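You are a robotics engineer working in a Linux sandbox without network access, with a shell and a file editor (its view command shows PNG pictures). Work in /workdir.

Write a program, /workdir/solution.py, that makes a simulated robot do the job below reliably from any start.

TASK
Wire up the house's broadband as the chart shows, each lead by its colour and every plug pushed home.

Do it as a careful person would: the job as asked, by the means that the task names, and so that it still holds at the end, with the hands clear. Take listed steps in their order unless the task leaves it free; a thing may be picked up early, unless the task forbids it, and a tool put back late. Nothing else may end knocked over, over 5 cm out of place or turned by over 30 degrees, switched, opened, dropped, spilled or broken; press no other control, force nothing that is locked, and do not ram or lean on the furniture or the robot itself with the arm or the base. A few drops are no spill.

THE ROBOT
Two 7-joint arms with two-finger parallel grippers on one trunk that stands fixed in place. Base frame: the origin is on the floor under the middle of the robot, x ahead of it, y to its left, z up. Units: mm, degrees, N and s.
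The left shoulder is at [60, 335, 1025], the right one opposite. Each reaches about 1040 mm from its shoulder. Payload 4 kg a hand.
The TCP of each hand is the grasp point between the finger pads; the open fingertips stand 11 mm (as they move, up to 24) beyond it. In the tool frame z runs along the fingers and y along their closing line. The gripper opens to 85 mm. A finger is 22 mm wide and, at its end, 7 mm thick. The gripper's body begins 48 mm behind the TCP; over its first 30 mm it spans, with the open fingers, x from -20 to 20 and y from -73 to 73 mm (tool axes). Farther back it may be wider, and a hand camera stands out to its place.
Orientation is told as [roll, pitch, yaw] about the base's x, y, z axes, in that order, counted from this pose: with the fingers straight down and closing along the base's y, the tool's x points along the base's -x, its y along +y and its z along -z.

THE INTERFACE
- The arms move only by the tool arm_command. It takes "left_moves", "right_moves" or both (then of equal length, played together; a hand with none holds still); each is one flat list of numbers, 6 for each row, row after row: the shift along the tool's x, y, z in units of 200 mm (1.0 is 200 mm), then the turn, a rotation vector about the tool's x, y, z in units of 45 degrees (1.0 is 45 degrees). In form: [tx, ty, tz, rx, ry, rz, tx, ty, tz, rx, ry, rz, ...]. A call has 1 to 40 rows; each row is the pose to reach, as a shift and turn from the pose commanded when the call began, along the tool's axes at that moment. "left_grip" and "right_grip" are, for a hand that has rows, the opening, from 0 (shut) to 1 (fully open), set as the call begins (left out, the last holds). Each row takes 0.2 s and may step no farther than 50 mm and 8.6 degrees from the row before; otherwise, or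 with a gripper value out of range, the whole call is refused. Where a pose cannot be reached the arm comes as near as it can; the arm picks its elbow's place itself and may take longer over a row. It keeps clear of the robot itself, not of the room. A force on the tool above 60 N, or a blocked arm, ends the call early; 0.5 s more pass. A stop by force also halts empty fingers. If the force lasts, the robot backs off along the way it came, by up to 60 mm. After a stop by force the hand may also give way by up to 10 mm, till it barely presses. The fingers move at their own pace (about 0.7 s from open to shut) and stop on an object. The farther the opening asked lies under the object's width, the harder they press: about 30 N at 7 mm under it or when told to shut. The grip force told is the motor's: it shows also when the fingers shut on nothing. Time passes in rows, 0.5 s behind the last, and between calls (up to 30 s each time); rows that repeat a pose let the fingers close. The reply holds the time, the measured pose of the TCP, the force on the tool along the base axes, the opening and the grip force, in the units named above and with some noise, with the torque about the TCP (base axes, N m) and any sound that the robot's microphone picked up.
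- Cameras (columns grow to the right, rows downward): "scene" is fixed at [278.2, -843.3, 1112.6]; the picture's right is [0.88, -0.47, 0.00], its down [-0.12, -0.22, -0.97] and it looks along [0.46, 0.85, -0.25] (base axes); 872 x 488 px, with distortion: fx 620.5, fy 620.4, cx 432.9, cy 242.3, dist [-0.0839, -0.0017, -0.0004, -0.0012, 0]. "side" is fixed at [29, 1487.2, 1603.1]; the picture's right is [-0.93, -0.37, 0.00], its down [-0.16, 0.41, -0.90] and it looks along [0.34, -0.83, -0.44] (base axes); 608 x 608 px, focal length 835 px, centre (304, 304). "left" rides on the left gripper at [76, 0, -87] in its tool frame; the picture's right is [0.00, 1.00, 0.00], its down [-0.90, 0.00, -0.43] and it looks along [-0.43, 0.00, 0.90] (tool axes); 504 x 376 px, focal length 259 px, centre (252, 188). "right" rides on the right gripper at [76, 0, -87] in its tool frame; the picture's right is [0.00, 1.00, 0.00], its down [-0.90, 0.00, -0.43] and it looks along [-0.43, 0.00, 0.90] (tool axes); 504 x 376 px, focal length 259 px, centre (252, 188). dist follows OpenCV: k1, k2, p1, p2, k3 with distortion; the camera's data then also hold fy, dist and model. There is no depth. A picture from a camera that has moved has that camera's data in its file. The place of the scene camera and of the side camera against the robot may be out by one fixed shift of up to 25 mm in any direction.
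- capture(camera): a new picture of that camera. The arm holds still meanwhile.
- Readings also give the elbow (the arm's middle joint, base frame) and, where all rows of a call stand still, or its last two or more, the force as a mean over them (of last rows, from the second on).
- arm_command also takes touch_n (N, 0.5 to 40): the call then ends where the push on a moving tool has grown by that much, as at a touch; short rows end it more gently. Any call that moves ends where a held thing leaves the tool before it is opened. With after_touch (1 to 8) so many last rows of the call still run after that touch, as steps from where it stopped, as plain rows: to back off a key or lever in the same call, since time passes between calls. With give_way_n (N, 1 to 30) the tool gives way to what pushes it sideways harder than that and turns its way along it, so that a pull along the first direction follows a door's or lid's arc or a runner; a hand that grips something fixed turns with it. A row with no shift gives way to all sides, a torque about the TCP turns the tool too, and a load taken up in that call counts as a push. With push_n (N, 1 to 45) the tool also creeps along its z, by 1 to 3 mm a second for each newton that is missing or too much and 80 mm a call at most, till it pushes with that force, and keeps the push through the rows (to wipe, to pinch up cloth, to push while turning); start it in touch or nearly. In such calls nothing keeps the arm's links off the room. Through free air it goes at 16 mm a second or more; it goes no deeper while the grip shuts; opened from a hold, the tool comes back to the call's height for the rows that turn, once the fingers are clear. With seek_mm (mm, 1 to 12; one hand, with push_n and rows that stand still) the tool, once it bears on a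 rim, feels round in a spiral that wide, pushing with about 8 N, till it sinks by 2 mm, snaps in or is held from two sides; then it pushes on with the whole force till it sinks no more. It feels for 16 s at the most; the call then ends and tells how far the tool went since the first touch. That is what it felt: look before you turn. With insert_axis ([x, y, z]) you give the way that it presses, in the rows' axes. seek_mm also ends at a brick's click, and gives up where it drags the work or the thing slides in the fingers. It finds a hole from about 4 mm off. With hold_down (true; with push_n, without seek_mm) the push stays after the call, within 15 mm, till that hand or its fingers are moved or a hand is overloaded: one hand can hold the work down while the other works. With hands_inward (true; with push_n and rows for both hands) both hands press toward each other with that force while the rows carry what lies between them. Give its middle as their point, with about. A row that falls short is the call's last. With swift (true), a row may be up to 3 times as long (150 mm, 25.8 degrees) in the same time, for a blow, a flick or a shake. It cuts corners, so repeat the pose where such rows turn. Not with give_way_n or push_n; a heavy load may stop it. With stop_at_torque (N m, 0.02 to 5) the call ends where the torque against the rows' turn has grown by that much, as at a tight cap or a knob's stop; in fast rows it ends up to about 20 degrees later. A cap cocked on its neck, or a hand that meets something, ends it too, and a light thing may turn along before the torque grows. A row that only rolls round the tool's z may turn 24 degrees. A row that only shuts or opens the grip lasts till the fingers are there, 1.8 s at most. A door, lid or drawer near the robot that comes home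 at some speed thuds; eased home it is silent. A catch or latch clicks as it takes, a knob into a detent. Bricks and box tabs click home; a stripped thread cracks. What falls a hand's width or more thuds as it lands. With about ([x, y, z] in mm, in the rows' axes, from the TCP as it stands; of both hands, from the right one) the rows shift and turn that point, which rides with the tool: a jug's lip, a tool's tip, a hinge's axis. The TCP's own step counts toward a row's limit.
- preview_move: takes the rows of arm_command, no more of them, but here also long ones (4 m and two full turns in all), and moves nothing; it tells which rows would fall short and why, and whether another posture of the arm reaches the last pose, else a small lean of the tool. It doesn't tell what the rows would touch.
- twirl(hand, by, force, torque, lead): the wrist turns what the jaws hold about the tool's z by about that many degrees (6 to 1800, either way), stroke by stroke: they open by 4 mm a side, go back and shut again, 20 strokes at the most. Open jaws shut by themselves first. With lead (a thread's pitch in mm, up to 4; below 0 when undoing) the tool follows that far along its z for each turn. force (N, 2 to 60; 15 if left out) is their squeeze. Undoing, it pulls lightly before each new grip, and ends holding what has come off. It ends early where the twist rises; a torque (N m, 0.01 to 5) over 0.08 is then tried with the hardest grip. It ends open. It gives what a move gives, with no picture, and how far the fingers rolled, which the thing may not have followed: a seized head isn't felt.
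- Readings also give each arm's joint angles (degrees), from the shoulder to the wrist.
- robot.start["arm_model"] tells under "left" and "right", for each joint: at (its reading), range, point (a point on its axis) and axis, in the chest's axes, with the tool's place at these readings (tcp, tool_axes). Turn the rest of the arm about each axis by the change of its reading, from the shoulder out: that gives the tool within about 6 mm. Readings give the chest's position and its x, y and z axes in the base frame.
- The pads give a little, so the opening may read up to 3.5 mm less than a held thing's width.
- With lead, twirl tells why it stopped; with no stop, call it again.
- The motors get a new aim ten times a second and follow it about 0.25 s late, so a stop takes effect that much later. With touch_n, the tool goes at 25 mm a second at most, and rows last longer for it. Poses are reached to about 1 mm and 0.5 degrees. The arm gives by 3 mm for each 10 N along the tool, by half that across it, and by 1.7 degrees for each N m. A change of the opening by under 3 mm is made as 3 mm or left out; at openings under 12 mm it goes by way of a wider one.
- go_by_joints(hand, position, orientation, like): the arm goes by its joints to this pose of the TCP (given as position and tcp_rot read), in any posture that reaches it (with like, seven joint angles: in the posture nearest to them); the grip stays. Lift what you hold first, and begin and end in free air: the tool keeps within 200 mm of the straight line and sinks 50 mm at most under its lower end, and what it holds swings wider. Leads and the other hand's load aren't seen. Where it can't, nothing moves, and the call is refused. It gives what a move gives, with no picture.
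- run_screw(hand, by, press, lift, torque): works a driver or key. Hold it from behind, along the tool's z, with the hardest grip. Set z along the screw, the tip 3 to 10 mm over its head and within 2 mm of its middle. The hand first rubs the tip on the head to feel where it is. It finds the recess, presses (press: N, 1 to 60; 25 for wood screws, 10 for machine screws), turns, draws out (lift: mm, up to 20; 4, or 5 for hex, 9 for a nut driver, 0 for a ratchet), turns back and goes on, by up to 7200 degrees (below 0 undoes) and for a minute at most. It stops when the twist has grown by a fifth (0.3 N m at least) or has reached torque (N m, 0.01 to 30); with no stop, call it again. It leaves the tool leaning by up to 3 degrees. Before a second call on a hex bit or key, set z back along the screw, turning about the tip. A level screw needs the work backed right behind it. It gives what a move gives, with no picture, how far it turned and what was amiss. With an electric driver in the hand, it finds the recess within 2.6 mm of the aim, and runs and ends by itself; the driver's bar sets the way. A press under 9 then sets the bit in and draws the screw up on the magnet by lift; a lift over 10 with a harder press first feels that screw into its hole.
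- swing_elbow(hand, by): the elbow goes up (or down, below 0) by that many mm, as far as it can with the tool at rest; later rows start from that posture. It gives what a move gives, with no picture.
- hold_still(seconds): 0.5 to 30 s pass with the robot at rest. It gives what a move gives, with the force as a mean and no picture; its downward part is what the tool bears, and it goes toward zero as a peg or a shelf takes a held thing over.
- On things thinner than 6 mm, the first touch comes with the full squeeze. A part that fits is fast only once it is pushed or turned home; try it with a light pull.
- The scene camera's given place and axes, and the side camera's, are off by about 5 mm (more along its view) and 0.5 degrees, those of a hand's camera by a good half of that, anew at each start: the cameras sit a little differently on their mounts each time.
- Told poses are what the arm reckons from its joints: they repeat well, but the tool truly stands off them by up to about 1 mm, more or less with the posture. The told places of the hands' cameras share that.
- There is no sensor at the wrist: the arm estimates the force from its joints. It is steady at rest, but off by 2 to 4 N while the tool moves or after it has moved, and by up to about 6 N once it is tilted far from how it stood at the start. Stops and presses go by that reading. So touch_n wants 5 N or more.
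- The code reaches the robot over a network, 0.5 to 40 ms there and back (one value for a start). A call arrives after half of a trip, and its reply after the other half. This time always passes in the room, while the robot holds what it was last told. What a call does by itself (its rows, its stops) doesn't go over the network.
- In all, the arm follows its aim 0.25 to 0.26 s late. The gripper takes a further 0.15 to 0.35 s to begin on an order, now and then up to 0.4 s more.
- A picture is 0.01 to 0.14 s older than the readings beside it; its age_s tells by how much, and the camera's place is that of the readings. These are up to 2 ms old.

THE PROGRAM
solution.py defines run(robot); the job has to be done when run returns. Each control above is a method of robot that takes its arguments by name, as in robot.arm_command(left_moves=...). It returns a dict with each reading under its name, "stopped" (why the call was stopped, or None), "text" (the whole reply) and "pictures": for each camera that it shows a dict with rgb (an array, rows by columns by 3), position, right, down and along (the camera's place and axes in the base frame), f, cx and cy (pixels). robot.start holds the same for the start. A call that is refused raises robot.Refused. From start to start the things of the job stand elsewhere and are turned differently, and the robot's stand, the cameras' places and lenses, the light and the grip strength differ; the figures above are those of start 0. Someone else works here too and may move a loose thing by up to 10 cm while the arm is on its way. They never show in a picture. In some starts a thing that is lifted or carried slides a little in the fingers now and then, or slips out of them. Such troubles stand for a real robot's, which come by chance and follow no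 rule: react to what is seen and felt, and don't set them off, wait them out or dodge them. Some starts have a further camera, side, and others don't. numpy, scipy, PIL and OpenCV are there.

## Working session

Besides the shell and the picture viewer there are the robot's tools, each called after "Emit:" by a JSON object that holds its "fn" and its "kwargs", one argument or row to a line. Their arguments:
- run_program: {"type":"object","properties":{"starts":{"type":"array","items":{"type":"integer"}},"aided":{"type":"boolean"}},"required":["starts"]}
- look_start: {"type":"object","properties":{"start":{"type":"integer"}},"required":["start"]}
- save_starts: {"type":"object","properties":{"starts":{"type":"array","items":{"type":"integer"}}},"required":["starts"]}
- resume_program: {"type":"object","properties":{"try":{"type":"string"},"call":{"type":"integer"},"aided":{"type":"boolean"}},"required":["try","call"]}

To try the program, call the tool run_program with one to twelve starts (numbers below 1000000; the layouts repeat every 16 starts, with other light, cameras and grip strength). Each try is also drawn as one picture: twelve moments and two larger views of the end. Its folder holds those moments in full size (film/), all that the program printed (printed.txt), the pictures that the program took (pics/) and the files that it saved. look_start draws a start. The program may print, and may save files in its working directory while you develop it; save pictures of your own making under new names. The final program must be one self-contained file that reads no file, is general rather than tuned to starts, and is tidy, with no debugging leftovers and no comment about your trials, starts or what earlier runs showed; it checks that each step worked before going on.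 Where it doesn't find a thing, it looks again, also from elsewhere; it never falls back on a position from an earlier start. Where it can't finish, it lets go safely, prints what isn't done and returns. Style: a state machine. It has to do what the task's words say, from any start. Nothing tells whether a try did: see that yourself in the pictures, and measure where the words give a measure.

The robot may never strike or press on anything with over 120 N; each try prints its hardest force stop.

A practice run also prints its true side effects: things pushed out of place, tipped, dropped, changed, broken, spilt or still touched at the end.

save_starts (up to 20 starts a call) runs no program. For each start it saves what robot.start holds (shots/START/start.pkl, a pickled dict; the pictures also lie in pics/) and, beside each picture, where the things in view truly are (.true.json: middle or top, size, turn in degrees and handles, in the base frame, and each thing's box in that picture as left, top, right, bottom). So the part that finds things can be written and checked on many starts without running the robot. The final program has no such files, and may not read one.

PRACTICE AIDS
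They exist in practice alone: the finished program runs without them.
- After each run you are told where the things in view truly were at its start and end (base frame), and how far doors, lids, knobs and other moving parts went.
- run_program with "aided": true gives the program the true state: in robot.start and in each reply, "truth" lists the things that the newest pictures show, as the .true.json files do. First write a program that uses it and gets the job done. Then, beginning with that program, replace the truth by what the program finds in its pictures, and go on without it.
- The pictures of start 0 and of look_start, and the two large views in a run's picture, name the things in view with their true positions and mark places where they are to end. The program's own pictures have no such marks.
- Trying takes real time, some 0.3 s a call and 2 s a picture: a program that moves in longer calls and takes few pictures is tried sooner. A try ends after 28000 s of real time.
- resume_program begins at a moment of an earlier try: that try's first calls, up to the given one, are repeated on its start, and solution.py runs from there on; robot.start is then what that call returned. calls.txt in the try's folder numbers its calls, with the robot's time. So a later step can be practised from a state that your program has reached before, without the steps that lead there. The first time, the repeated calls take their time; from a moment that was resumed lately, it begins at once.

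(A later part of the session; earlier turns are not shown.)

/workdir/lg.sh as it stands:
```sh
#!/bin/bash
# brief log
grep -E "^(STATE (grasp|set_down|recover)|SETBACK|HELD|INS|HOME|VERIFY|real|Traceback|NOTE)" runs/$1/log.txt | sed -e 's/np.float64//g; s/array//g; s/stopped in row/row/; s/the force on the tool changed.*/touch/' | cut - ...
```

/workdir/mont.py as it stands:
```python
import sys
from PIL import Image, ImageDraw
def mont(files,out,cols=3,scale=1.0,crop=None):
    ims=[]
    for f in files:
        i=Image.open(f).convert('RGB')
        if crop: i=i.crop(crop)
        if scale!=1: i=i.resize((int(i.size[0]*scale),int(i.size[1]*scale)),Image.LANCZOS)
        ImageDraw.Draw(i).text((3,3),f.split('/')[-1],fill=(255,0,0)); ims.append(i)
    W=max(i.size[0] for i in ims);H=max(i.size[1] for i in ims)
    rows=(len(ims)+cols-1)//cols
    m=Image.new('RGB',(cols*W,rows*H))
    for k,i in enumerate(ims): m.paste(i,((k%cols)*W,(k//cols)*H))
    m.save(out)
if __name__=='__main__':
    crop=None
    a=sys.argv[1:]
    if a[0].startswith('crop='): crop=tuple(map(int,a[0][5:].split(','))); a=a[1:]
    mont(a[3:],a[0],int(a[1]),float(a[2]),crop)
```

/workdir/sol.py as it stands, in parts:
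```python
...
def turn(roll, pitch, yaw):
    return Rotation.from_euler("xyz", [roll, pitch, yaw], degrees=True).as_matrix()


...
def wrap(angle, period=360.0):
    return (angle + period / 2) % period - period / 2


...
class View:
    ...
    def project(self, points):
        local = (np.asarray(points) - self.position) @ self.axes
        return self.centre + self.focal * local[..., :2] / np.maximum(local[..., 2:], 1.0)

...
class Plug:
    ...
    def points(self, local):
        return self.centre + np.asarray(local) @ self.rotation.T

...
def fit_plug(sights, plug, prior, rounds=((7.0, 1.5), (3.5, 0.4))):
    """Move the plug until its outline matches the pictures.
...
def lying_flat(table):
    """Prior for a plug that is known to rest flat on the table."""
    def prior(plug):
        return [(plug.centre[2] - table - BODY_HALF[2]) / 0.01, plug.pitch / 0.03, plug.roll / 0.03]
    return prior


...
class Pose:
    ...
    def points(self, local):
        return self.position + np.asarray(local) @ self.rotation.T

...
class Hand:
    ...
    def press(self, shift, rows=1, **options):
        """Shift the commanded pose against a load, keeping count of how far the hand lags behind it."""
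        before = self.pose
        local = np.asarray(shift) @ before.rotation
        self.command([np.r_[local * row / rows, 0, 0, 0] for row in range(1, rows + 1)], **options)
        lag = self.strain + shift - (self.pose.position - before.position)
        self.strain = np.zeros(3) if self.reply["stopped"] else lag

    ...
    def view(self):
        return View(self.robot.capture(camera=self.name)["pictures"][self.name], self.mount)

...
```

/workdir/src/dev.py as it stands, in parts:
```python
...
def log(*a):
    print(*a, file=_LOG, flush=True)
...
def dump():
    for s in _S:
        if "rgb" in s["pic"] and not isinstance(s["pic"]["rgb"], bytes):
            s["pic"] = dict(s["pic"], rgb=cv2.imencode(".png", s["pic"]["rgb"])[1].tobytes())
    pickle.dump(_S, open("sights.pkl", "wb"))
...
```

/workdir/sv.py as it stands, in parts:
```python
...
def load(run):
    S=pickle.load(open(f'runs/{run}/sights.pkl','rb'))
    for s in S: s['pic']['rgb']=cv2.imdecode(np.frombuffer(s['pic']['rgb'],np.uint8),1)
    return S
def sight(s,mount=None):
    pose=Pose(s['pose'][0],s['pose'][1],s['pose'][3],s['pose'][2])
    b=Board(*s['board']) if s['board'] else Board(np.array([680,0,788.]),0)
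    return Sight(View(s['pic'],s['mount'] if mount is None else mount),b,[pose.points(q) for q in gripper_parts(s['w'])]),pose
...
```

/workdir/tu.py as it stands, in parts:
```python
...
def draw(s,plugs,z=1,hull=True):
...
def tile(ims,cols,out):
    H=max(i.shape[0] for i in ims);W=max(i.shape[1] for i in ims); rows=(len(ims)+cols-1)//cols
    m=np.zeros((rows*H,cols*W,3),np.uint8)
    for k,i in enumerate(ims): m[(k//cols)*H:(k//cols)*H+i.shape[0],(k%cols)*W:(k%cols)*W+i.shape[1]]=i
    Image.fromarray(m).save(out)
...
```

```bash
cd /workdir && ./lg.sh 008_start7 100 | grep -v set_down | awk '{k=$0; sub(/call [0-9]+/,"",k); print}' | awk 'BEGIN{n=0} /stage/{n++; if(n>3) next} !/stage/{if(n>3) print "   ... " n " stagings"; n=0} {print}' | head -70; echo; ./lg.sh 008_start3 100 | grep -v set_down | awk 'BEGIN{n=0} /stage/{n++; if(n>3) next} !/stage/{if(n>3) print "   ... " n " stagings"; n=0} {print}' | head -40;  ./lg.sh 008_start3 100 | tail -32
```

```text
STATE grasp (call 37) ('black', 2, ([646. , 314. , 746.2]), 17, 'stage')
STATE grasp (call 54) ('black', 2, ([599.4, 360.5, 746.2]), 347, '')
HELD black [0.  0.4 0. ] -1.6 0.96
INS black 0 0 short 7.7
INS black 0 1.5 short 5.3
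HOME black short 0.4 [ 7.6  0.4 -0.4]
STATE grasp (call 86) ('black', 1, ([517.2, 187.1, 746.2]), 102, '')
HELD black [-0.7  0.  -0.5] 1.5 0.96
INS black 0 0 short 7.1
INS black 0 1.5 short 3.1
HOME black short -2.1 [17.3 -0.1  0.9]
STATE grasp (call 123) ('yellow', 3, ([858. , 379.6, 746.7]), 25, 'stage')
STATE grasp (call 140) ('yellow', 3, ([671.6, 345.3, 747.9]), 18, '')
HELD yellow [0.2 0.2 0.2] 2.9 0.9
INS yellow 0 0 short 7.0
HOME yellow short 0.1 [13.1  0.  -0.4]
STATE grasp (call 170) ('yellow', 0, ([576.5, 202.5, 747.6]), 51, '')
HELD yellow [0.4 0.4 0.3] 3.1 0.88
INS yellow 0 0 short 6.3
HOME yellow short 1.3 [ 5.   0.5 -0.3]
STATE grasp (call 197) ('green', 5, ([ 683.3, -344.1,  746.8]), 5, '')
HELD green [ 0.2 -1.   0.1] 1.9 0.87
INS green 0 0 short 11.0
INS green 0 1.5 short 5.7
HOME green short 1.2 [ 8. -0.  0.]
STATE grasp (call 229) ('green', 6, ([ 569.1, -272.6,  748.2]), 312, '')
HELD green [ 0.6 -0.2  0.4] 1.9 0.86
INS green 0 0 short 7.0
HOME green short -0.4 [10.1 -0.1 -0.4]
STATE grasp (call 258) ('blue', 4, ([ 867.8, -356.7,  746.7]), 26, 'stage')
STATE grasp (call 287) ('blue', 4, ([ 632. , -359. ,  750.3]), 1, 'stage')
STATE grasp (call 303) ('blue', 4, ([ 634.6, -301.3,  747. ]), 9, '')
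HELD blue [-0.2 -0.8 -0.1] 2.8 0.92
INS blue 0 0 short 6.9
HOME blue short 0.1 [ 8.2 -0.   0.9]
STATE grasp (call 332) ('blue', 7, ([ 594.3, -210.9,  747.3]), 321, '')
STATE grasp (call 349) ('blue', 7, ([ 652.7, -242.9,  747.2]), 327, 'stage')
STATE grasp (call 366) ('blue', 7, ([ 566.9, -228.5,  748.2]), 295, '')
STATE grasp (call 382) ('blue', 7, ([ 633. , -201.2,  746.9]), 338, '')
STATE grasp (call 401) ('blue', 7, ([ 563.2, -227.1,  748.3]), 297, '')
STATE grasp (call 417) ('blue', 7, ([ 632.7, -199.8,  746.9]), 339, '')
STATE grasp (call 436) ('blue', 7, ([ 596.4, -234.5,  746.3]), 306, '')
STATE grasp (call 453) ('blue', 7, ([ 633.2, -201. ,  746.8]), 337, '')
STATE grasp (call 472) ('blue', 7, ([ 562.5, -236.2,  748.2]), 298, '')
STATE grasp (call 488) ('blue', 7, ([ 634. , -200. ,  746.9]), 338, '')
STATE grasp (call 507) ('blue', 7, ([ 562.6, -233.4,  748.3]), 299, '')
STATE grasp (call 523) ('blue', 7, ([ 633.9, -200.8,  746.9]), 339, '')
STATE grasp (call 542) ('blue', 7, ([ 564.9, -236.1,  748.3]), 298, '')
STATE grasp (call 558) ('blue', 7, ([ 632.2, -190.5,  746.9]), 334, '')
SETBACK the right hand ended 4 mm off its aim (row 5 (right hand): touch
STATE recover (call 560) 
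STATE grasp (call 570) ('blue', 7, ([ 632.3, -191.5,  746.8]), 334, 'stage')
STATE grasp (call 588) ('blue', 7, ([ 565.2, -236.5,  748.3]), 298, '')
STATE grasp (call 607) ('blue', 7, ([ 633. , -191.7,  746.9]), 343, '')
STATE grasp (call 626) ('blue', 7, ([ 563.1, -235.8,  748.2]), 299, '')
STATE grasp (call 642) ('blue', 7, ([ 633. , -192.7,  746.8]), 342, '')
STATE grasp (call 661) ('blue', 7, ([ 565.7, -235.5,  748.2]), 300, '')
STATE grasp (call 677) ('blue', 7, ([ 633.8, -188.1,  746.6]), 344, '')
SETBACK the right hand ended 7 mm off its aim (None)
STATE recover (call 684) 
STATE grasp (call 694) ('blue', 7, ([ 630.4, -216.9,  747. ]), 326, '')
STATE grasp (call 710) ('blue', 7, ([ 580.7, -242.1,  748.5]), 307, '')
STATE grasp (call 726) ('blue', 7, ([ 633.6, -199.6,  747. ]), 341, '')
STATE grasp (call 745) ('blue', 7, ([ 567.9, -232.9,  748.3]), 304, '')
STATE grasp (call 762) ('blue', 7, ([ 634.6, -198.1,  746.3]), 342, '')
STATE grasp (call 781) ('blue', 7, ([ 599.6, -235.4,  746.2]), 314, '')
STATE grasp (call 800) ('blue', 7, ([ 635.1, -200.2,  746.4]), 341, '')
STATE grasp (call 819) ('blue', 7, ([ 599.9, -233.3,  747.1]), 314, '')
STATE grasp (call 835) ('blue', 7, ([ 634.2, -199.8,  746.9]), 341, '')
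STATE grasp (call 854) ('blue', 7, ([ 599.8, -234.7,  746.3]), 314, '')

STATE grasp (call 37) ('black', 2, ([753.1, 374.2, 745. ]), 351, 'stage')
STATE grasp (call 55) ('black', 2, ([639.6, 339.2, 745.1]), 12, 'stage')
STATE grasp (call 72) ('black', 2, ([618.8, 398.4, 745. ]), -5, 'stage')
   ... 5 stagings
STATE grasp (call 121) ('black', 2, ([628.6, 349.9, 745. ]), 1, '')
HELD black [0.2 0.2 0.2] -1.2 0.96
INS black 0 0 short 7.2
INS black 0 1.5 short 6.1
HOME black short -0.2 [ 8.7 -0.1 -0.4]
STATE grasp (call 153) ('black', 1, ([523.8, 186.7, 745.1]), 100, 'stage')
STATE grasp (call 169) ('black', 1, ([636. , 144.1, 745. ]), 37, 'stage')
STATE grasp (call 185) ('black', 1, ([575.3, 189.7, 745. ]), 67, 'stage')
   ... 18 stagings
STATE grasp (call 457) ('black', 1, ([630.3, 191.7, 744.9]), 33, '')
HELD black [-1.  -0.4 -0.7] 0.9 0.95
INS black 0 0 short 6.6
INS black 0 1.5 short 5.6
HOME black short -1.8 [20.1  0.1  1.1]
STATE grasp (call 497) ('yellow', 3, ([868.7, 445.4, 745.6]), 346, 'stage')
STATE grasp (call 513) ('yellow', 3, ([655.9, 425.1, 745.2]), 14, 'stage')
SETBACK the left hand ended 8 mm off its aim (row 5 (left hand): touch
STATE recover (call 515) 
STATE grasp (call 525) ('yellow', 3, ([654.9, 425. , 745. ]), 15, 'stage')
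SETBACK the left hand ended 8 mm off its aim (row 5 (left hand): touch
STATE recover (call 527) 
STATE grasp (call 537) ('yellow', 3, ([654.6, 424.9, 745.4]), 15, 'stage')
SETBACK the left hand ended 8 mm off its aim (row 5 (left hand): touch
STATE recover (call 539) 
STATE grasp (call 549) ('yellow', 3, ([654. , 425.4, 745.2]), 15, 'stage')
SETBACK the left hand ended 8 mm off its aim (row 5 (left hand): touch
STATE recover (call 551) 
STATE grasp (call 561) ('yellow', 3, ([654.7, 423.2, 745.4]), 15, 'stage')
SETBACK the left hand ended 8 mm off its aim (row 5 (left hand): touch
STATE recover (call 563) 
STATE grasp (call 573) ('yellow', 3, ([654.9, 423.6, 745.3]), 14, 'stage')
SETBACK the left hand ended 8 mm off its aim (row 5 (left hand): touch
STATE recover (call 575) 
STATE grasp (call 585) ('yellow', 3, ([655.2, 425.5, 745.2]), 15, 'stage')
SETBACK the left hand ended 8 mm off its aim (row 5 (left hand): touch
STATE recover (call 587) 
STATE recover (call 635) 
STATE grasp (call 645) ('yellow', 3, ([654.9, 423.8, 745.4]), 15, 'stage')
SETBACK the left hand ended 8 mm off its aim (row 5 (left hand): touch
STATE recover (call 647) 
STATE grasp (call 658) ('green', 5, ([ 681.5, -329.8,  747.3]), 4, '')
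HELD green [-0.3 -0.9 -0.2] 2.2 0.85
INS green 0 0 short 6.7
HOME green short 2.5 [ 5.8 -0.2 -0.4]
STATE grasp (call 684) ('green', 6, ([ 575.8, -275.9,  748.4]), 313, '')
HELD green [ 0.4 -0.2  0.3] 1.3 0.84
INS green 0 0 short 5.5
HOME green short 0.0 [ 7. -0.  0.]
STATE grasp (call 711) ('blue', 4, ([ 834.6, -403.2,  746.8]), 352, 'stage')
STATE set_down (call 714) 
STATE grasp (call 727) ('blue', 4, ([ 630.4, -400. ,  748.4]), -2, 'stage')
STATE set_down (call 732) 
STATE grasp (call 746) ('blue', 4, ([ 657.8, -410.4,  746.9]), 349, '')
HELD blue [ 0.5 -1.1  0.4] 1.3 0.89
INS blue 0 0 short 11.5
INS blue 0 1.5 short 6.2
HOME blue short 0.9 [ 7.2 -0.1 -0.3]
STATE grasp (call 778) ('blue', 7, ([ 585.2, -258.3,  747.6]), 283, '')
HELD blue [ 0.6 -0.6  0.5] 1.4 0.88
INS blue 0 0 short 4.8
HOME blue short -0.3 [ 4.9 -0.  -0.3]
VERIFY green 5 1.0
VERIFY green 6 1.0
VERIFY blue 4 1.0
VERIFY blue 7 1.0
VERIFY black 1 1.0
VERIFY black 2 1.0
real 3092.3760273456573
```

```bash
cd /workdir && cat > seg.sh <<'EOF'
#!/bin/bash
# seg.sh run fromcall tocall : detailed log between the states at these calls
awk -v a=$2 -v b=$3 '/^STATE/{match($0,/call [0-9]+/); n=substr($0,RSTART+5,RLENGTH-5)+0} n>=a&&n<b' runs/$1/log.txt | sed -e 's/np.float64//g; s/array//g; s/stopped in row/row/; s/the force on the tool changed[^[]*/touch/; s/ j\[[^]]*\]//; s/ j / /; s/  */ /g' | grep -v "pic#" | uniq | cut -c1-${4:-150}
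EOF
chmod +x seg.sh; ./seg.sh 008_start7 324 366; ./seg.sh 008_start3 497 516
```

```text
STATE survey (call 324) 
 [443.6] r n8 [ 509.3 -138.9 999.8] y-0.1 p-8.0 l0.2 F[0.9 0.7 0.2] w84.8 
 fit[70] blue [ 593.9 -211.4 747.8] y320.9 p-0.8 r7.6 q0.84 | true [594.0, -212.0, 748.0] y156 t90 h16
 fit[70] blue [501.3 -47.6 747.8] y160.4 p0.0 r-18.0 q0.39 | true [666.0, -27.0, 789.0] y0 t89 h15
 fit[70] blue [531.8 -59.2 748.9] y339.1 p-3.1 r17.5 q0.40 | true [666.0, -27.0, 789.0] y0 t89 h15
 fit[70] blue [486.8 -70.6 747.3] y120.3 p0.1 r-14.1 q0.39 | true [594.0, -212.0, 748.0] y156 t90 h16
 [446.5] r n8 [ 520. -400.5 1020.5] y-0.2 p-14.8 l-0.0 F[0.5 0.5 0.5] w84.8 
 fit[71] blue [ 594.3 -210.9 747.3] y321.1 p-0.3 r-9.3 q0.86 | true [594.0, -212.0, 748.0] y156 t90 h16
 fit[71] blue [ 516.7 -110.2 750.7] y103.9 p5.0 r-26.5 q0.34 | true [594.0, -212.0, 748.0] y156 t90 h16
 fit[71] blue [ 530.2 -144.7 746. ] y124.8 p0.2 r-0.3 q0.34 | true [594.0, -212.0, 748.0] y156 t90 h16
STATE plan (call 328) 
STATE inspect (call 328) ('blue', 7, ([ 594.3, -210.9, 747.3]), 321, '')
 [450.5] r n10 [ 588.5 -198.7 851.3] y-63.8 p-16.1 l0.2 F[-0.4 -0.3 1.4] w36.5 
 fit[72] blue [ 593.9 -213.1 747.2] y319.1 p-0.0 r-12.8 q0.84 | true [594.0, -212.0, 748.0] y156 t90 h16
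 fit[72] blue [ 593.9 -213.1 747.1] y319.1 p-0.0 r-12.7 q0.84 | true [594.0, -212.0, 748.0] y156 t90 h16
 [452.3] r n5 [ 588.5 -209.2 813. ] y-40.7 p-16.2 l-0.4 F[0.6 0.4 0.4] w36.5 
 fit[72, 73] blue [ 594. -213.1 746.7] y319.7 p-0.2 r-13.0 q0.77 | true [594.0, -212.0, 748.0] y156 t90 h16
 fit[73] blue [ 594.5 -213.3 746.2] y320.0 p-0.0 r0.0 q0.81 | true [594.0, -212.0, 748.0] y156 t90 h16
STATE grasp (call 332) ('blue', 7, ([ 594.3, -210.9, 747.3]), 321, '')
 [453.4] r n2 [ 590.1 -209. 788.6] y-40.3 p-15.8 l-0.1 F[-0.6 0.1 2.5] w36.5 
 [454.9] r n5 [ 589. -208.5 767.7] y-39.9 p-16.0 l0.4 F[ 0. -0.7 1.8] w36.5 {'touch_n': 7} 
 [455.6] r n1 [ 589.3 -209.3 766.4] y-39.8 p-15.7 l-0.1 F[-0.3 -0.5 1.5] w36.5 
 [457.9] r n2 [ 589.4 -209.7 766.4] y-40.0 p-16.0 l-0.3 F[-0.2 -1.1 3.5] w13.2 
STATE set_down (call 336) 
 [460.6] r n11 [ 623. -278.9 821. ] y-0.1 p-16.1 l0.2 F[-0.2 0.5 0.2] w12.8 
 [462.7] r n8 [ 623.3 -297. 788.3] y0.2 p-16.3 l54.9 F[0.6 0.7 0.8] w12.8 
 [464.9] r n8 [ 623. -296.7 765.2] y0.2 p-16.4 l54.7 F[0.6 0.3 2. ] w12.8 {'touch_n': 6} row 8 (right hand): touch
STATE release (call 339) 
 [466.2] r n2 [ 622.9 -295.3 766.6] y0.1 p-16.1 l55.3 F[0.9 2.3 3.3] w26.0 
 [467.4] r n3 [ 615.7 -316.8 779.1] y-0.1 p-16.1 l55.1 F[0.1 0.3 0.2] w26.0 
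STATE survey (call 341) 
 [470.1] r n11 [ 508.8 -139.6 999.8] y-0.1 p-7.9 l-0.3 F[0.5 0.8 0.3] w85.2 
 fit[74] blue [ 652.7 -242.9 747.2] y326.7 p-1.4 r-4.6 q0.91 | true [650.0, -242.0, 753.0] y163 t99 h29
 fit[74] blue [ 514.1 -139. 746.4] y151.3 p0.2 r-6.5 q0.42 | true [650.0, -242.0, 753.0] y163 t99 h29
 fit[74] blue [ 552.2 -108. 746. ] y12.2 p-0.6 r0.5 q0.39 | true [666.0, -27.0, 788.0] y1 t89 h14
 fit[74] blue [ 517.7 -114.3 745.9] y189.6 p-0.0 r-0.5 q0.37 | true [666.0, -27.0, 788.0] y1 t89 h14
 [473.6] r n8 [ 521.7 -398. 1019.2] y0.2 p-15.1 l0.3 F[-0.1 -0.5 0. ] w85.2 
 fit[75] blue [ 652.7 -238.6 746.2] y331.8 p-0.0 r0.2 q0.89 | true [650.0, -242.0, 753.0] y163 t99 h29
 fit[75] blue [ 518.8 -139. 749.5] y153.9 p-1.9 r51.5 q0.46 | true [650.0, -242.0, 753.0] y163 t99 h29
 fit[75] blue [ 552.4 -157. 749.3] y330.3 p-0.0 r-51.7 q0.41 | true [650.0, -242.0, 753.0] y163 t99 h29
 fit[75] blue [ 577.9 -190.4 746. ] y299.7 p-0.2 r1.1 q0.27 | true [650.0, -242.0, 753.0] y163 t99 h29
STATE plan (call 345) 
STATE inspect (call 345) ('blue', 7, ([ 652.7, -242.9, 747.2]), 327, '')
 [477.3] r n9 [ 633.9 -215.2 846.1] y-58.2 p-27.9 l0.0 F[0.6 0.7 0.7] w35.5 
 fit[76] blue [ 652.7 -246.3 747.9] y322.8 p-0.1 r-17.7 q0.82 | true [650.0, -242.0, 753.0] y163 t99 h29
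 [478.9] r n4 [ 642.7 -238.6 813. ] y-37.3 p-32.3 l-0.2 F[0.4 0.4 0.7] w35.5 
 fit[76, 77] blue [ 651.2 -243.7 749.7] y326.1 p-6.7 r-18.5 q0.83 | true [650.0, -242.0, 753.0] y163 t99 h29
STATE grasp (call 349) ('blue', 7, ([ 652.7, -242.9, 747.2]), 327, 'stage')
 [480.4] r n1 [ 641.6 -237.3 792.8] y-33.9 p-27.9 l0.0 F[-0.3 0. 0.6] w35.5 
 [482.7] r n5 [ 642.2 -237.2 772.8] y-33.9 p-27.9 l0.0 F[ 0.1 -0.7 0.5] w35.5 {'touch_n': 7} 
 [483.4] r n1 [ 641.5 -237.7 771.6] y-33.9 p-27.9 l0.0 F[ 0.3 -0.3 0.3] w35.5 
 [484.9] r n2 [ 641.4 -237.7 771.6] y-33.9 p-27.9 l0.0 F[ 0.2 -0.2 0.3] w12.8 
STATE set_down (call 353) 
 [488.2] r n13 [ 569.5 -229.3 824.5] y0.3 p-21.2 l-0.1 F[ 0.5 -0.1 0.1] w12.8 
 [490.3] r n8 [ 571.9 -211.2 789.4] y-0.9 p-21.7 l-55.2 F[-0.2 -0.3 1. ] w13.2 
 [492.6] r n8 [ 571.8 -210.5 765.1] y-0.4 p-21.3 l-54.8 F[ 0. -0.9 2.5] w12.8 {'touch_n': 6} row 8 (right hand): touch
STATE release (call 356) 
 [493.9] r n2 [ 572.2 -211.9 767.3] y-0.7 p-21.7 l-54.8 F[ 1. -1.6 4. ] w26.0 
 [495.0] r n3 [ 562.3 -191.9 778.7] y-0.4 p-21.3 l-54.8 F[ 1.2 -0.4 -1.1] w26.0 
STATE survey (call 358) 
 [498.5] r n11 [ 509.3 -138.9 998.6] y0.1 p-8.2 l-0.2 F[ 1.2 -0.4 0.1] w84.8 
 fit[78] blue [ 567.5 -230.3 747.7] y295.0 p-0.0 r14.7 q0.87 | true [568.0, -230.0, 748.0] y-71 t90 h16
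 fit[78] blue [501. -50.7 748. ] y160.6 p1.1 r-17.4 q0.51 | true [666.0, -28.0, 788.0] y1 t90 h14
 fit[78] blue [537.4 -62.7 748.7] y339.2 p-2.8 r17.5 q0.41 | true [666.0, -28.0, 788.0] y1 t90 h14
 fit[78] blue [649. -15.3 748.3] y19.3 p3.2 r5.8 q0.35 | true [666.0, -28.0, 788.0] y1 t90 h14
 [501.3] r n8 [ 519.5 -400.2 1020.2] y-0.1 p-14.8 l-0.1 F[-0.8 0.7 0.2] w84.8 
 fit[79] blue [ 566.9 -228.5 748.2] y294.9 p0.1 r21.7 q0.90 | true [568.0, -230.0, 748.0] y-71 t90 h16
 fit[79] blue [524.3 -95. 750.1] y99.3 p3.7 r-21.4 q0.38 | true [568.0, -230.0, 748.0] y-71 t90 h16
 fit[79] blue [ 533.5 -146.3 749.4] y275.1 p-6.2 r22.0 q0.37 | true [568.0, -230.0, 748.0] y-71 t90 h16
STATE plan (call 362) 
STATE inspect (call 362) ('blue', 7, ([ 566.9, -228.5, 748.2]), 295, '')
 [506.0] r n13 [ 567.6 -215.8 853.3] y-90.0 p-15.9 l0.1 F[-0.3 0.1 0.8] w36.0 
 fit[80] blue [ 566.8 -231.7 747. ] y292.4 p-0.0 r-12.1 q0.82 | true [568.0, -230.0, 748.0] y-71 t90 h16
 fit[80] blue [ 566.8 -231.6 747. ] y292.6 p-0.0 r-12.3 q0.82 | true [568.0, -230.0, 748.0] y-71 t90 h16
 [507.7] r n5 [ 563.6 -224.7 812.6] y-67.5 p-16.1 l-0.3 F[0.6 0.4 1.4] w36.0 
 fit[80, 81] blue [ 566.9 -232. 746.2] y293.0 p0.1 r-10.8 q0.78 | true [568.0, -230.0, 748.0] y-71 t90 h16
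 fit[81] blue [ 567.5 -232.4 746.2] y293.8 p-0.0 r0.0 q0.81 | true [568.0, -230.0, 748.0] y-71 t90 h16
STATE grasp (call 497) ('yellow', 3, ([868.7, 445.4, 745.6]), 346, 'stage')
 [725.0] l n2 [859.2 447.3 787.5] y-18.6 p-28.1 l0.2 F[ 1.4 -0.7 -0.9] w36.7 
 [726.6] l n5 [858.6 446.4 765.5] y-18.6 p-28.0 l0.2 F[ 0.9 -1.3 -0.8] w36.7 {'touch_n': 7} 
 [727.9] l n2 [858.7 447.1 766.6] y-18.5 p-27.9 l-0.1 F[2.4 0.8 1.3] w15.9 
STATE set_down (call 500) 
 [731.6] l n16 [616.8 440.3 821.7] y0.1 p-27.9 l0.1 F[ 1.8 -0.3 -1.6] w15.9 
 [732.5] l n2 [617.2 441.1 795.5] y0.2 p-27.8 l0.1 F[ 1.4 -0.3 -1.1] w15.9 
 [735.4] l n8 [617.7 440.6 766.5] y0.2 p-27.9 l0.0 F[ 2.5 -1.2 1.9] w15.9 {'touch_n': 6} 
STATE release (call 503) 
 [736.8] l n2 [616.8 440.8 766.1] y0.2 p-28.0 l0.0 F[ 1.4 -1.9 1.3] w25.7 
 [737.9] l n3 [605. 441.3 788.1] y0.3 p-27.9 l0.1 F[ 1.3 -0.4 -2.2] w25.7 
STATE survey (call 505) 
 [741.3] l n12 [510.2 140.4 997.9] y0.3 p-7.6 l0.0 F[-0.9 0.2 -1. ] w85.3 
 fit[119] yellow [653.9 424.1 745.5] y16.0 p-0.2 r-3.9 q0.83 | true [657.0, 423.0, 746.0] y14 t90 h13
 fit[119] yellow [630.4 441.8 745.9] y-0.4 p-0.2 r-8.4 q0.85 | true [632.0, 442.0, 746.0] y0 t90 h13
 fit[119] yellow [479.7 362.2 747.5] y201.3 p-1.1 r-28.8 q0.38 | true [632.0, 442.0, 746.0] y0 t90 h13
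 fit[119] yellow [463.6 415.8 747.9] y195.9 p-0.0 r52.8 q0.38 | true [632.0, 442.0, 746.0] y0 t90 h13
 fit[119] yellow [489.9 422.1 748.6] y21.1 p3.0 r-53.6 q0.39 | true [632.0, 442.0, 746.0] y0 t90 h13
 [744.4] l n8 [ 520.9 401.2 1020.2] y-0.3 p-15.2 l-0.3 F[ 0.8 -0.6 -1.6] w85.3 
 fit[120] yellow [631.4 443.7 745.5] y-0.7 p0.1 r4.4 q0.87 | true [632.0, 442.0, 746.0] y0 t90 h13
 fit[120] yellow [655.9 425.1 745.2] y14.4 p0.4 r-1.4 q0.85 | true [657.0, 423.0, 746.0] y14 t90 h13
 fit[120] yellow [460.6 421. 744.8] y197.3 p0.2 r-0.2 q0.35 | true [632.0, 442.0, 746.0] y0 t90 h13
STATE plan (call 509) 
STATE inspect (call 509) ('yellow', 3, ([655.9, 425.1, 745.2]), 14, '')
 [747.8] l n7 [645.9 416.8 850.4] y39.4 p-16.4 l0.0 F[ 0.1 -0.6 -0.8] w35.9 
 fit[121] yellow [655.3 422.9 745.6] y15.3 p-0.4 r4.5 q0.91 | true [657.0, 423.0, 746.0] y14 t90 h13
 fit[121] yellow [630.7 441.1 746.5] y0.2 p-0.2 r14.0 q0.93 | true [632.0, 442.0, 746.0] y0 t90 h13
 fit[121] yellow [655.3 422.9 745.7] y15.1 p-0.9 r4.4 q0.91 | true [657.0, 423.0, 746.0] y14 t90 h13
 [749.6] l n5 [648.6 421.5 811.1] y15.4 p-15.9 l0.2 F[-0.3 -0.7 -0.4] w35.9 
 fit[121, 122] yellow [655.5 423.2 745. ] y14.9 p-1.5 r1.2 q0.90 | true [657.0, 423.0, 746.0] y14 t90 h13
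 fit[122] yellow [655.6 423.2 744.9] y14.6 p-0.0 r-0.0 q0.94 | true [657.0, 423.0, 746.0] y14 t90 h13
STATE grasp (call 513) ('yellow', 3, ([655.9, 425.1, 745.2]), 14, 'stage')
 [750.6] l n2 [653.9 422.1 790.7] y14.5 p-5.1 l-0.1 F[ 0. -0.7 1. ] w35.9 
 [752.3] l n5 [653.1 422.1 776.9] y14.5 p-5.0 l0.0 F[-0.9 0. 1.6] w35.9 {'touch_n': 7} row 5 (left hand): touch
SETBACK the left hand ended 8 mm off its aim (row 5 (left hand): touch
STATE recover (call 515) 
 [753.3] l n2 [653.3 422.3 776.9] y14.6 p-5.0 l-0.1 F[-0.5 0.1 0.9] w35.9 
 [755.5] l n5 [653.7 422.8 873. ] y14.5 p-4.9 l-0.1 F[-0.3 0.7 -0.9] w35.9 
```

```bash
cd /workdir && python3 sv.py 008_start7 view/a.png 3 1.1 raw 66 70 73 74 77 78 && python3 sv.py 008_start3 view/b.png 3 1.1 raw 116 119 122 && python3 mont.py view/a.png 1 1 view/a.png view/b.png
```

```text
(no output)
```

View /workdir/view/a.png

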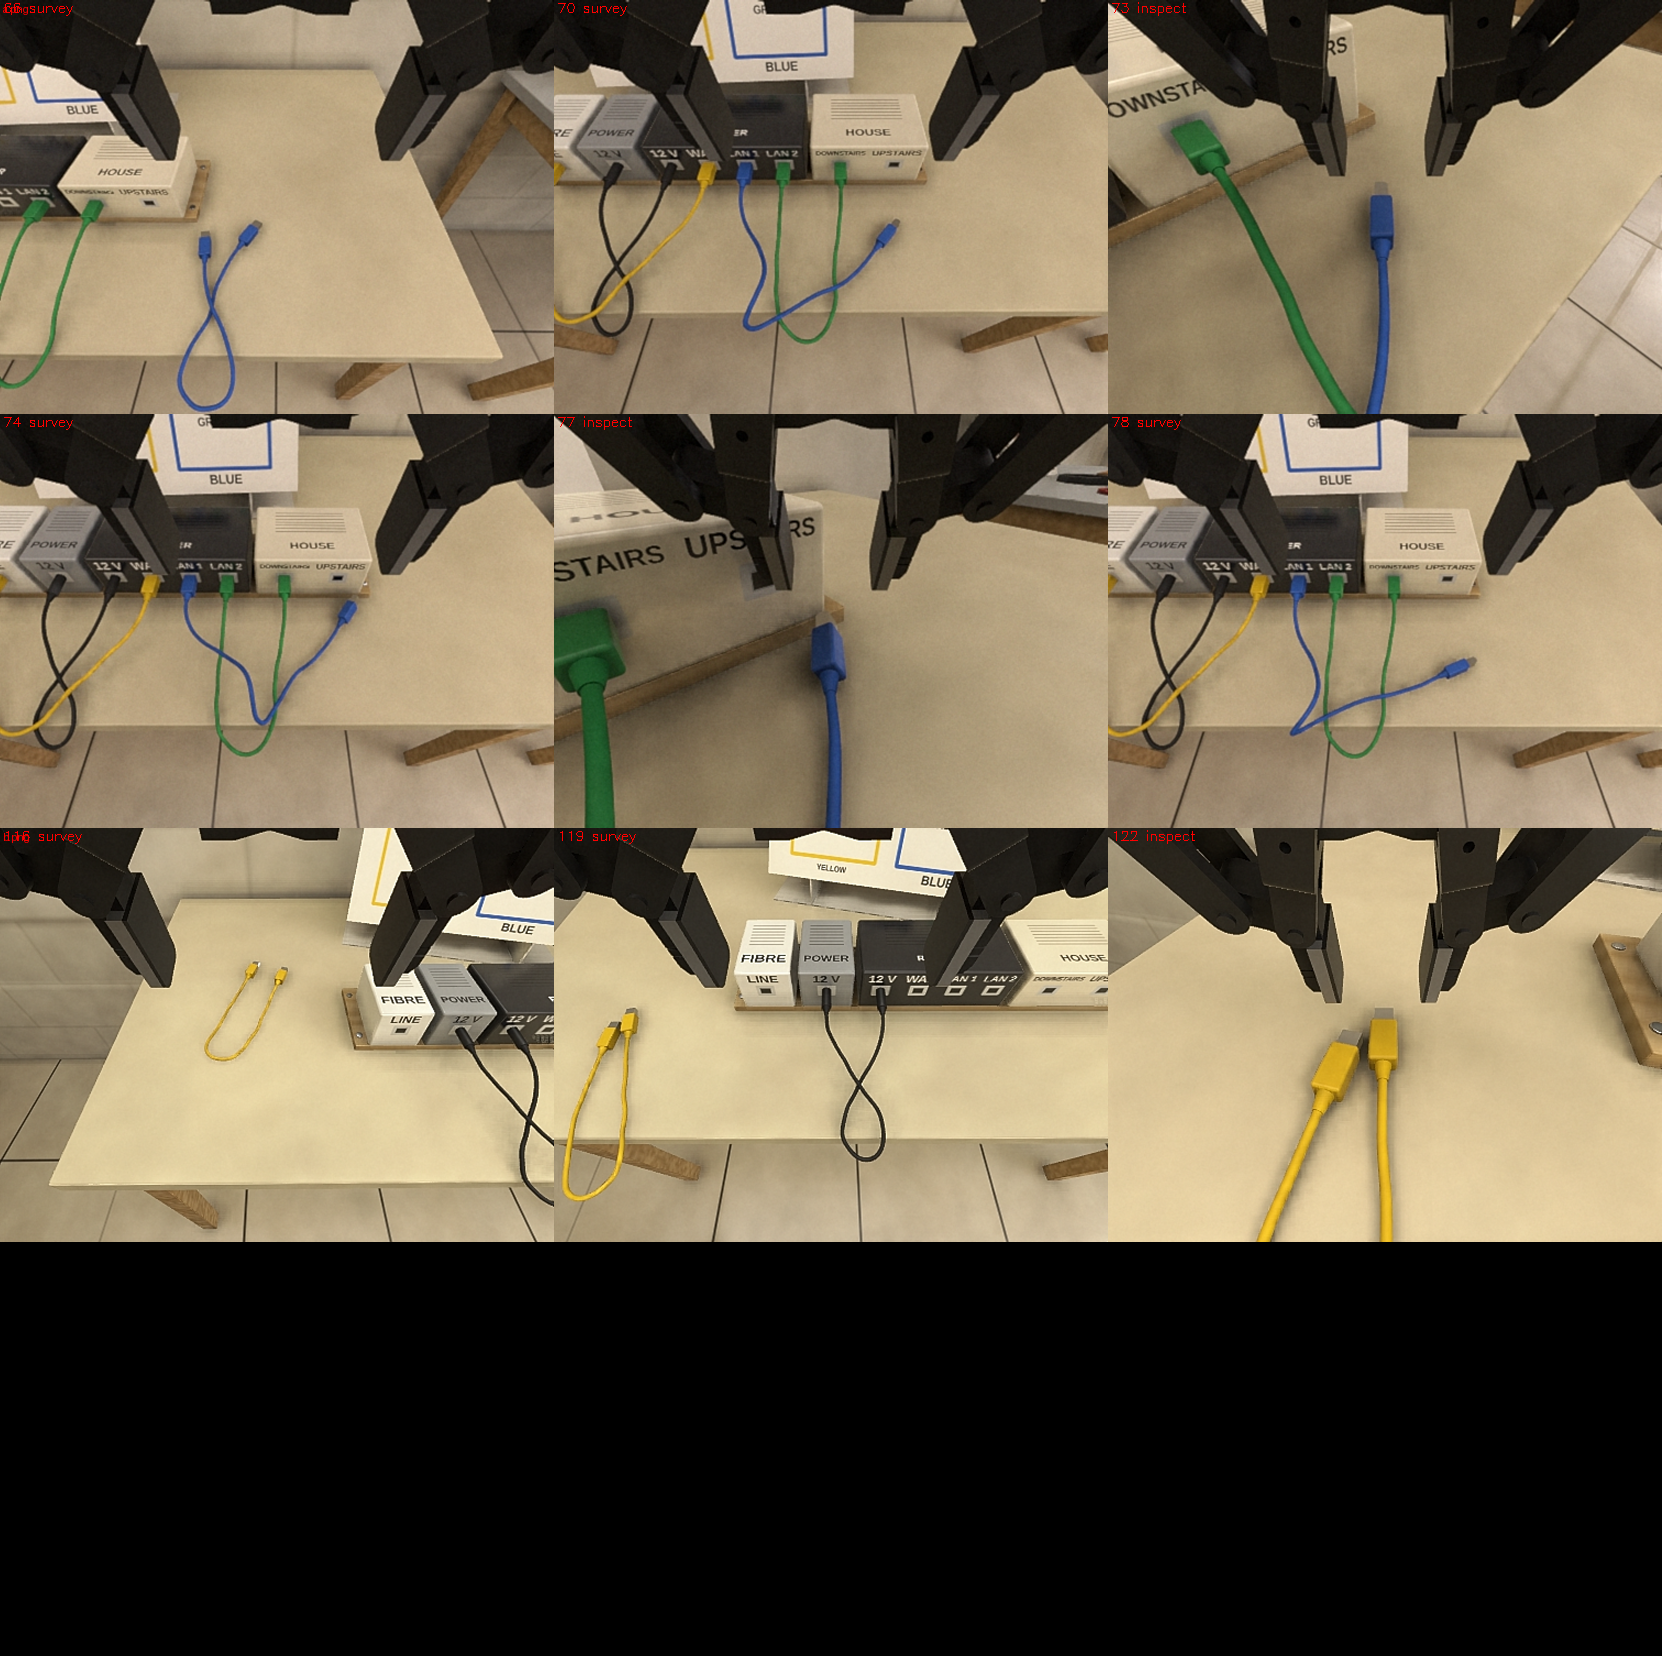

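```bash
cd /workdir
cat > t_dim.py <<'EOF'
from sv import *
import sol,re
from scipy.optimize import least_squares
rows=[]
for r in (7,2,3):
    S=load(f'008_start{r}'); seen=set()
    for i,s in enumerate(S[:-1]):
        if s['state']=='inspect' and S[i+1]['state']=='inspect' and S[i+1]['fits']:
            f=S[i+1]['fits'][-1]; T=[t for t in S[i+1]['truth'] if t['name']==f[0]+' plug']; t=min(T,key=lambda t:np.linalg.norm(t['centre']-f[1]))
            key=(f[0],tuple(np.round(np.array(t['centre'])/30)))
            if key in seen or t['foot_top_z'][1]-t['foot_top_z'][0]>13.5: continue
            seen.add(key); rows.append((r,i,s,S[i+1],Plug(*f),t))
pickle.dump(rows,open('view/rows.pkl','wb'))
for r,i,a,b,p,t in rows:
    d=(p.centre-t['centre'])@turn(0,0,p.yaw); two=[f for f in a['fits']][-1]
    print(r,i,p.colour,d,'yaw',round(wrap(p.yaw-t['yaw']-90),1),'2view dz',round(two[1][2]-b['board'][0][2]+41.5,1),'p',round(two[3],1),'r',round(two[4],1),t['size'])
EOF
python3 t_dim.py; python3 sv.py 008_start2 view/a.png 3 5 crop=205,170,300,270 41 42 43 44 19 20
```

```text
7 15 black [ 1.1 -1.   0.9] yaw -0.1 2view dz 0.6 p -3.7 r 8.3 [13.0, 13.0, 50.0]
7 29 yellow [-1.1 -1.2  0.3] yaw -0.4 2view dz -0.4 p -0.0 r 4.3 [16.0, 13.0, 53.0]
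7 33 yellow [-0.8 -1.5  0.3] yaw 0.3 2view dz -0.1 p -0.0 r 4.7 [16.0, 13.0, 53.0]
7 38 yellow [-2.  -0.1 -0.7] yaw -0.6 2view dz -1.0 p -0.0 r 3.6 [16.0, 13.0, 53.0]
7 43 green [-1.6 -0.4  0.2] yaw -0.3 2view dz -0.1 p -0.0 r -5.2 [16.0, 13.0, 53.0]
7 48 green [-0.4 -0.5  0.2] yaw -0.2 2view dz 0.0 p 0.0 r -5.2 [16.0, 13.0, 53.0]
7 53 blue [-1.4  0.   0.2] yaw 0.2 2view dz 0.3 p -0.5 r -5.3 [16.0, 13.0, 53.0]
2 15 yellow [-2.  -0.3 -0.6] yaw 0.1 2view dz 0.3 p -1.0 r 4.4 [16.0, 13.0, 53.0]
2 25 black [-0.3 -0.2  1. ] yaw -0.5 2view dz 1.6 p -4.8 r 7.1 [13.0, 13.0, 50.0]
2 29 black [-0.9  0.   0.4] yaw -0.8 2view dz 2.0 p -4.2 r 8.3 [13.0, 13.0, 50.0]
2 33 black [ 0.  -0.7  0.8] yaw -0.0 2view dz 1.3 p -4.4 r 5.9 [13.0, 13.0, 50.0]
2 37 black [ 0.2 -0.2  0.7] yaw -0.5 2view dz 1.3 p -5.2 r 6.0 [13.0, 13.0, 50.0]
2 191 green [-1.   0.   0.5] yaw -0.6 2view dz -0.3 p -0.0 r -4.3 [16.0, 13.0, 53.0]
2 196 green [-1.2  0.7  0.5] yaw -0.3 2view dz 0.0 p 0.0 r -4.8 [16.0, 13.0, 53.0]
2 201 blue [-0.8 -0.5  0.5] yaw 0.1 2view dz 0.2 p -0.5 r -3.6 [16.0, 13.0, 53.0]
2 205 blue [-1.2  0.1 -0.5] yaw -0.1 2view dz -0.0 p -0.0 r -4.6 [16.0, 13.0, 53.0]
2 210 blue [-1.1  0.3  0.5] yaw 0.3 2view dz 0.1 p -0.7 r -5.2 [16.0, 13.0, 53.0]
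3 15 black [ 1.8  0.2 -1.1] yaw 0.1 2view dz 1.9 p -3.4 r 7.8 [13.0, 13.0, 50.0]
3 27 black [ 0.7  0.4 -1.4] yaw 0.1 2view dz 0.6 p -4.6 r 7.9 [13.0, 13.0, 50.0]
3 31 black [ 0.8 -0.1 -1.7] yaw -0.6 2view dz 0.3 p -4.2 r 8.0 [13.0, 13.0, 50.0]
3 117 yellow [-1.7  0.6 -1.1] yaw 0.4 2view dz 0.2 p -0.3 r 3.8 [16.0, 13.0, 53.0]
3 121 yellow [-1.3  0.5 -1.1] yaw 0.6 2view dz 0.1 p -1.5 r 1.2 [16.0, 13.0, 53.0]
3 169 green [-2.9 -0.4  0.4] yaw -0.5 2view dz 0.3 p 0.3 r -4.2 [16.0, 13.0, 53.0]
3 174 green [-1.4 -1.3  0.4] yaw -0.3 2view dz -0.5 p -0.0 r -3.7 [16.0, 13.0, 53.0]
3 179 blue [-1.6 -0.7  0.4] yaw -0.2 2view dz 0.4 p -1.2 r -4.2 [16.0, 13.0, 53.0]
3 187 blue [-1.9 -0.9  0.4] yaw -0.3 2view dz -0.8 p -0.3 r -2.8 [16.0, 13.0, 53.0]
3 192 blue [-1.1 -0.1  0.4] yaw 0.3 2view dz -0.5 p -0.1 r -4.0 [16.0, 13.0, 53.0]
```

View /workdir/view/a.png

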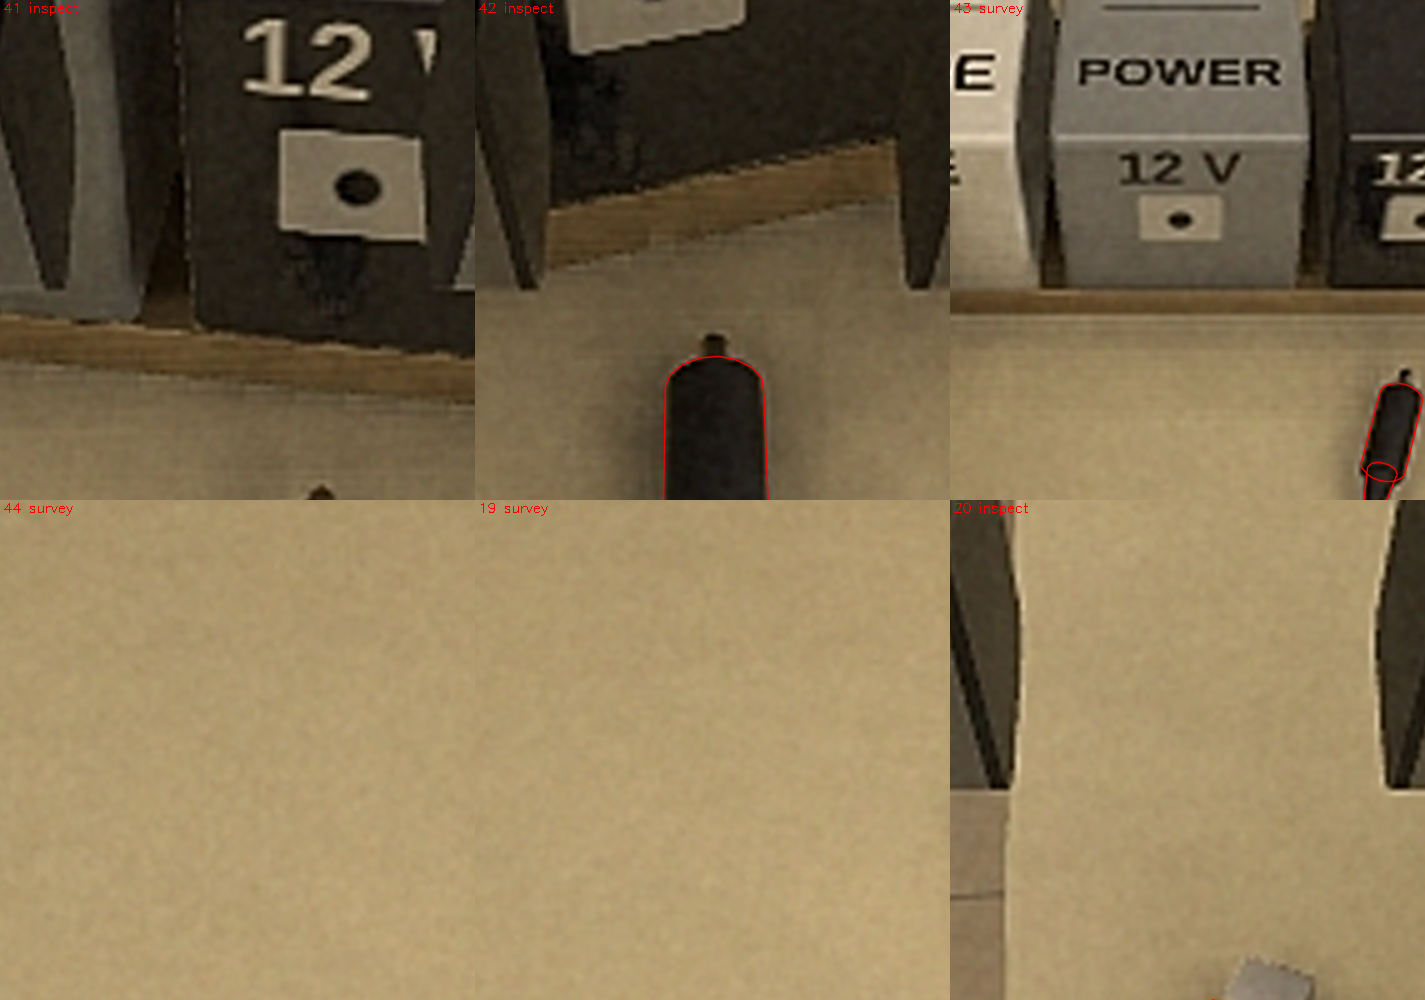

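```bash
cd /workdir && python3 - <<'EOF'
from sv import *
rows=pickle.load(open('view/rows.pkl','rb')); ims=[]
for r,i,a,b,p,t in [rows[k] for k in (0,9,17,1,4,14)]:
    sa,sb=sight(a)[0],sight(b)[0]
    q=fit_plug([sa,sb],Plug(p.colour,p.centre,p.yaw),lying_flat(sa.board.table))
    for s in (sa,sb):
        u,v=s.view.project(q.points([-5,0,0])).astype(int); z=4
        im=draw(s,[q],z,False); m=cv2.resize((s.colours[p.colour]*255).astype(np.uint8),None,fx=z,fy=z,interpolation=cv2.INTER_CUBIC)
        cs,_=cv2.findContours((m>127).astype(np.uint8),cv2.RETR_LIST,cv2.CHAIN_APPROX_NONE); cv2.drawContours(im,cs,-1,(0,255,255),1)
        ims.append(im[(v-50)*z:(v+50)*z,(u-34)*z:(u+34)*z][::-1,::-1])
tile(ims,6,'view/a.png')
EOF
```

```text
(no output)
```

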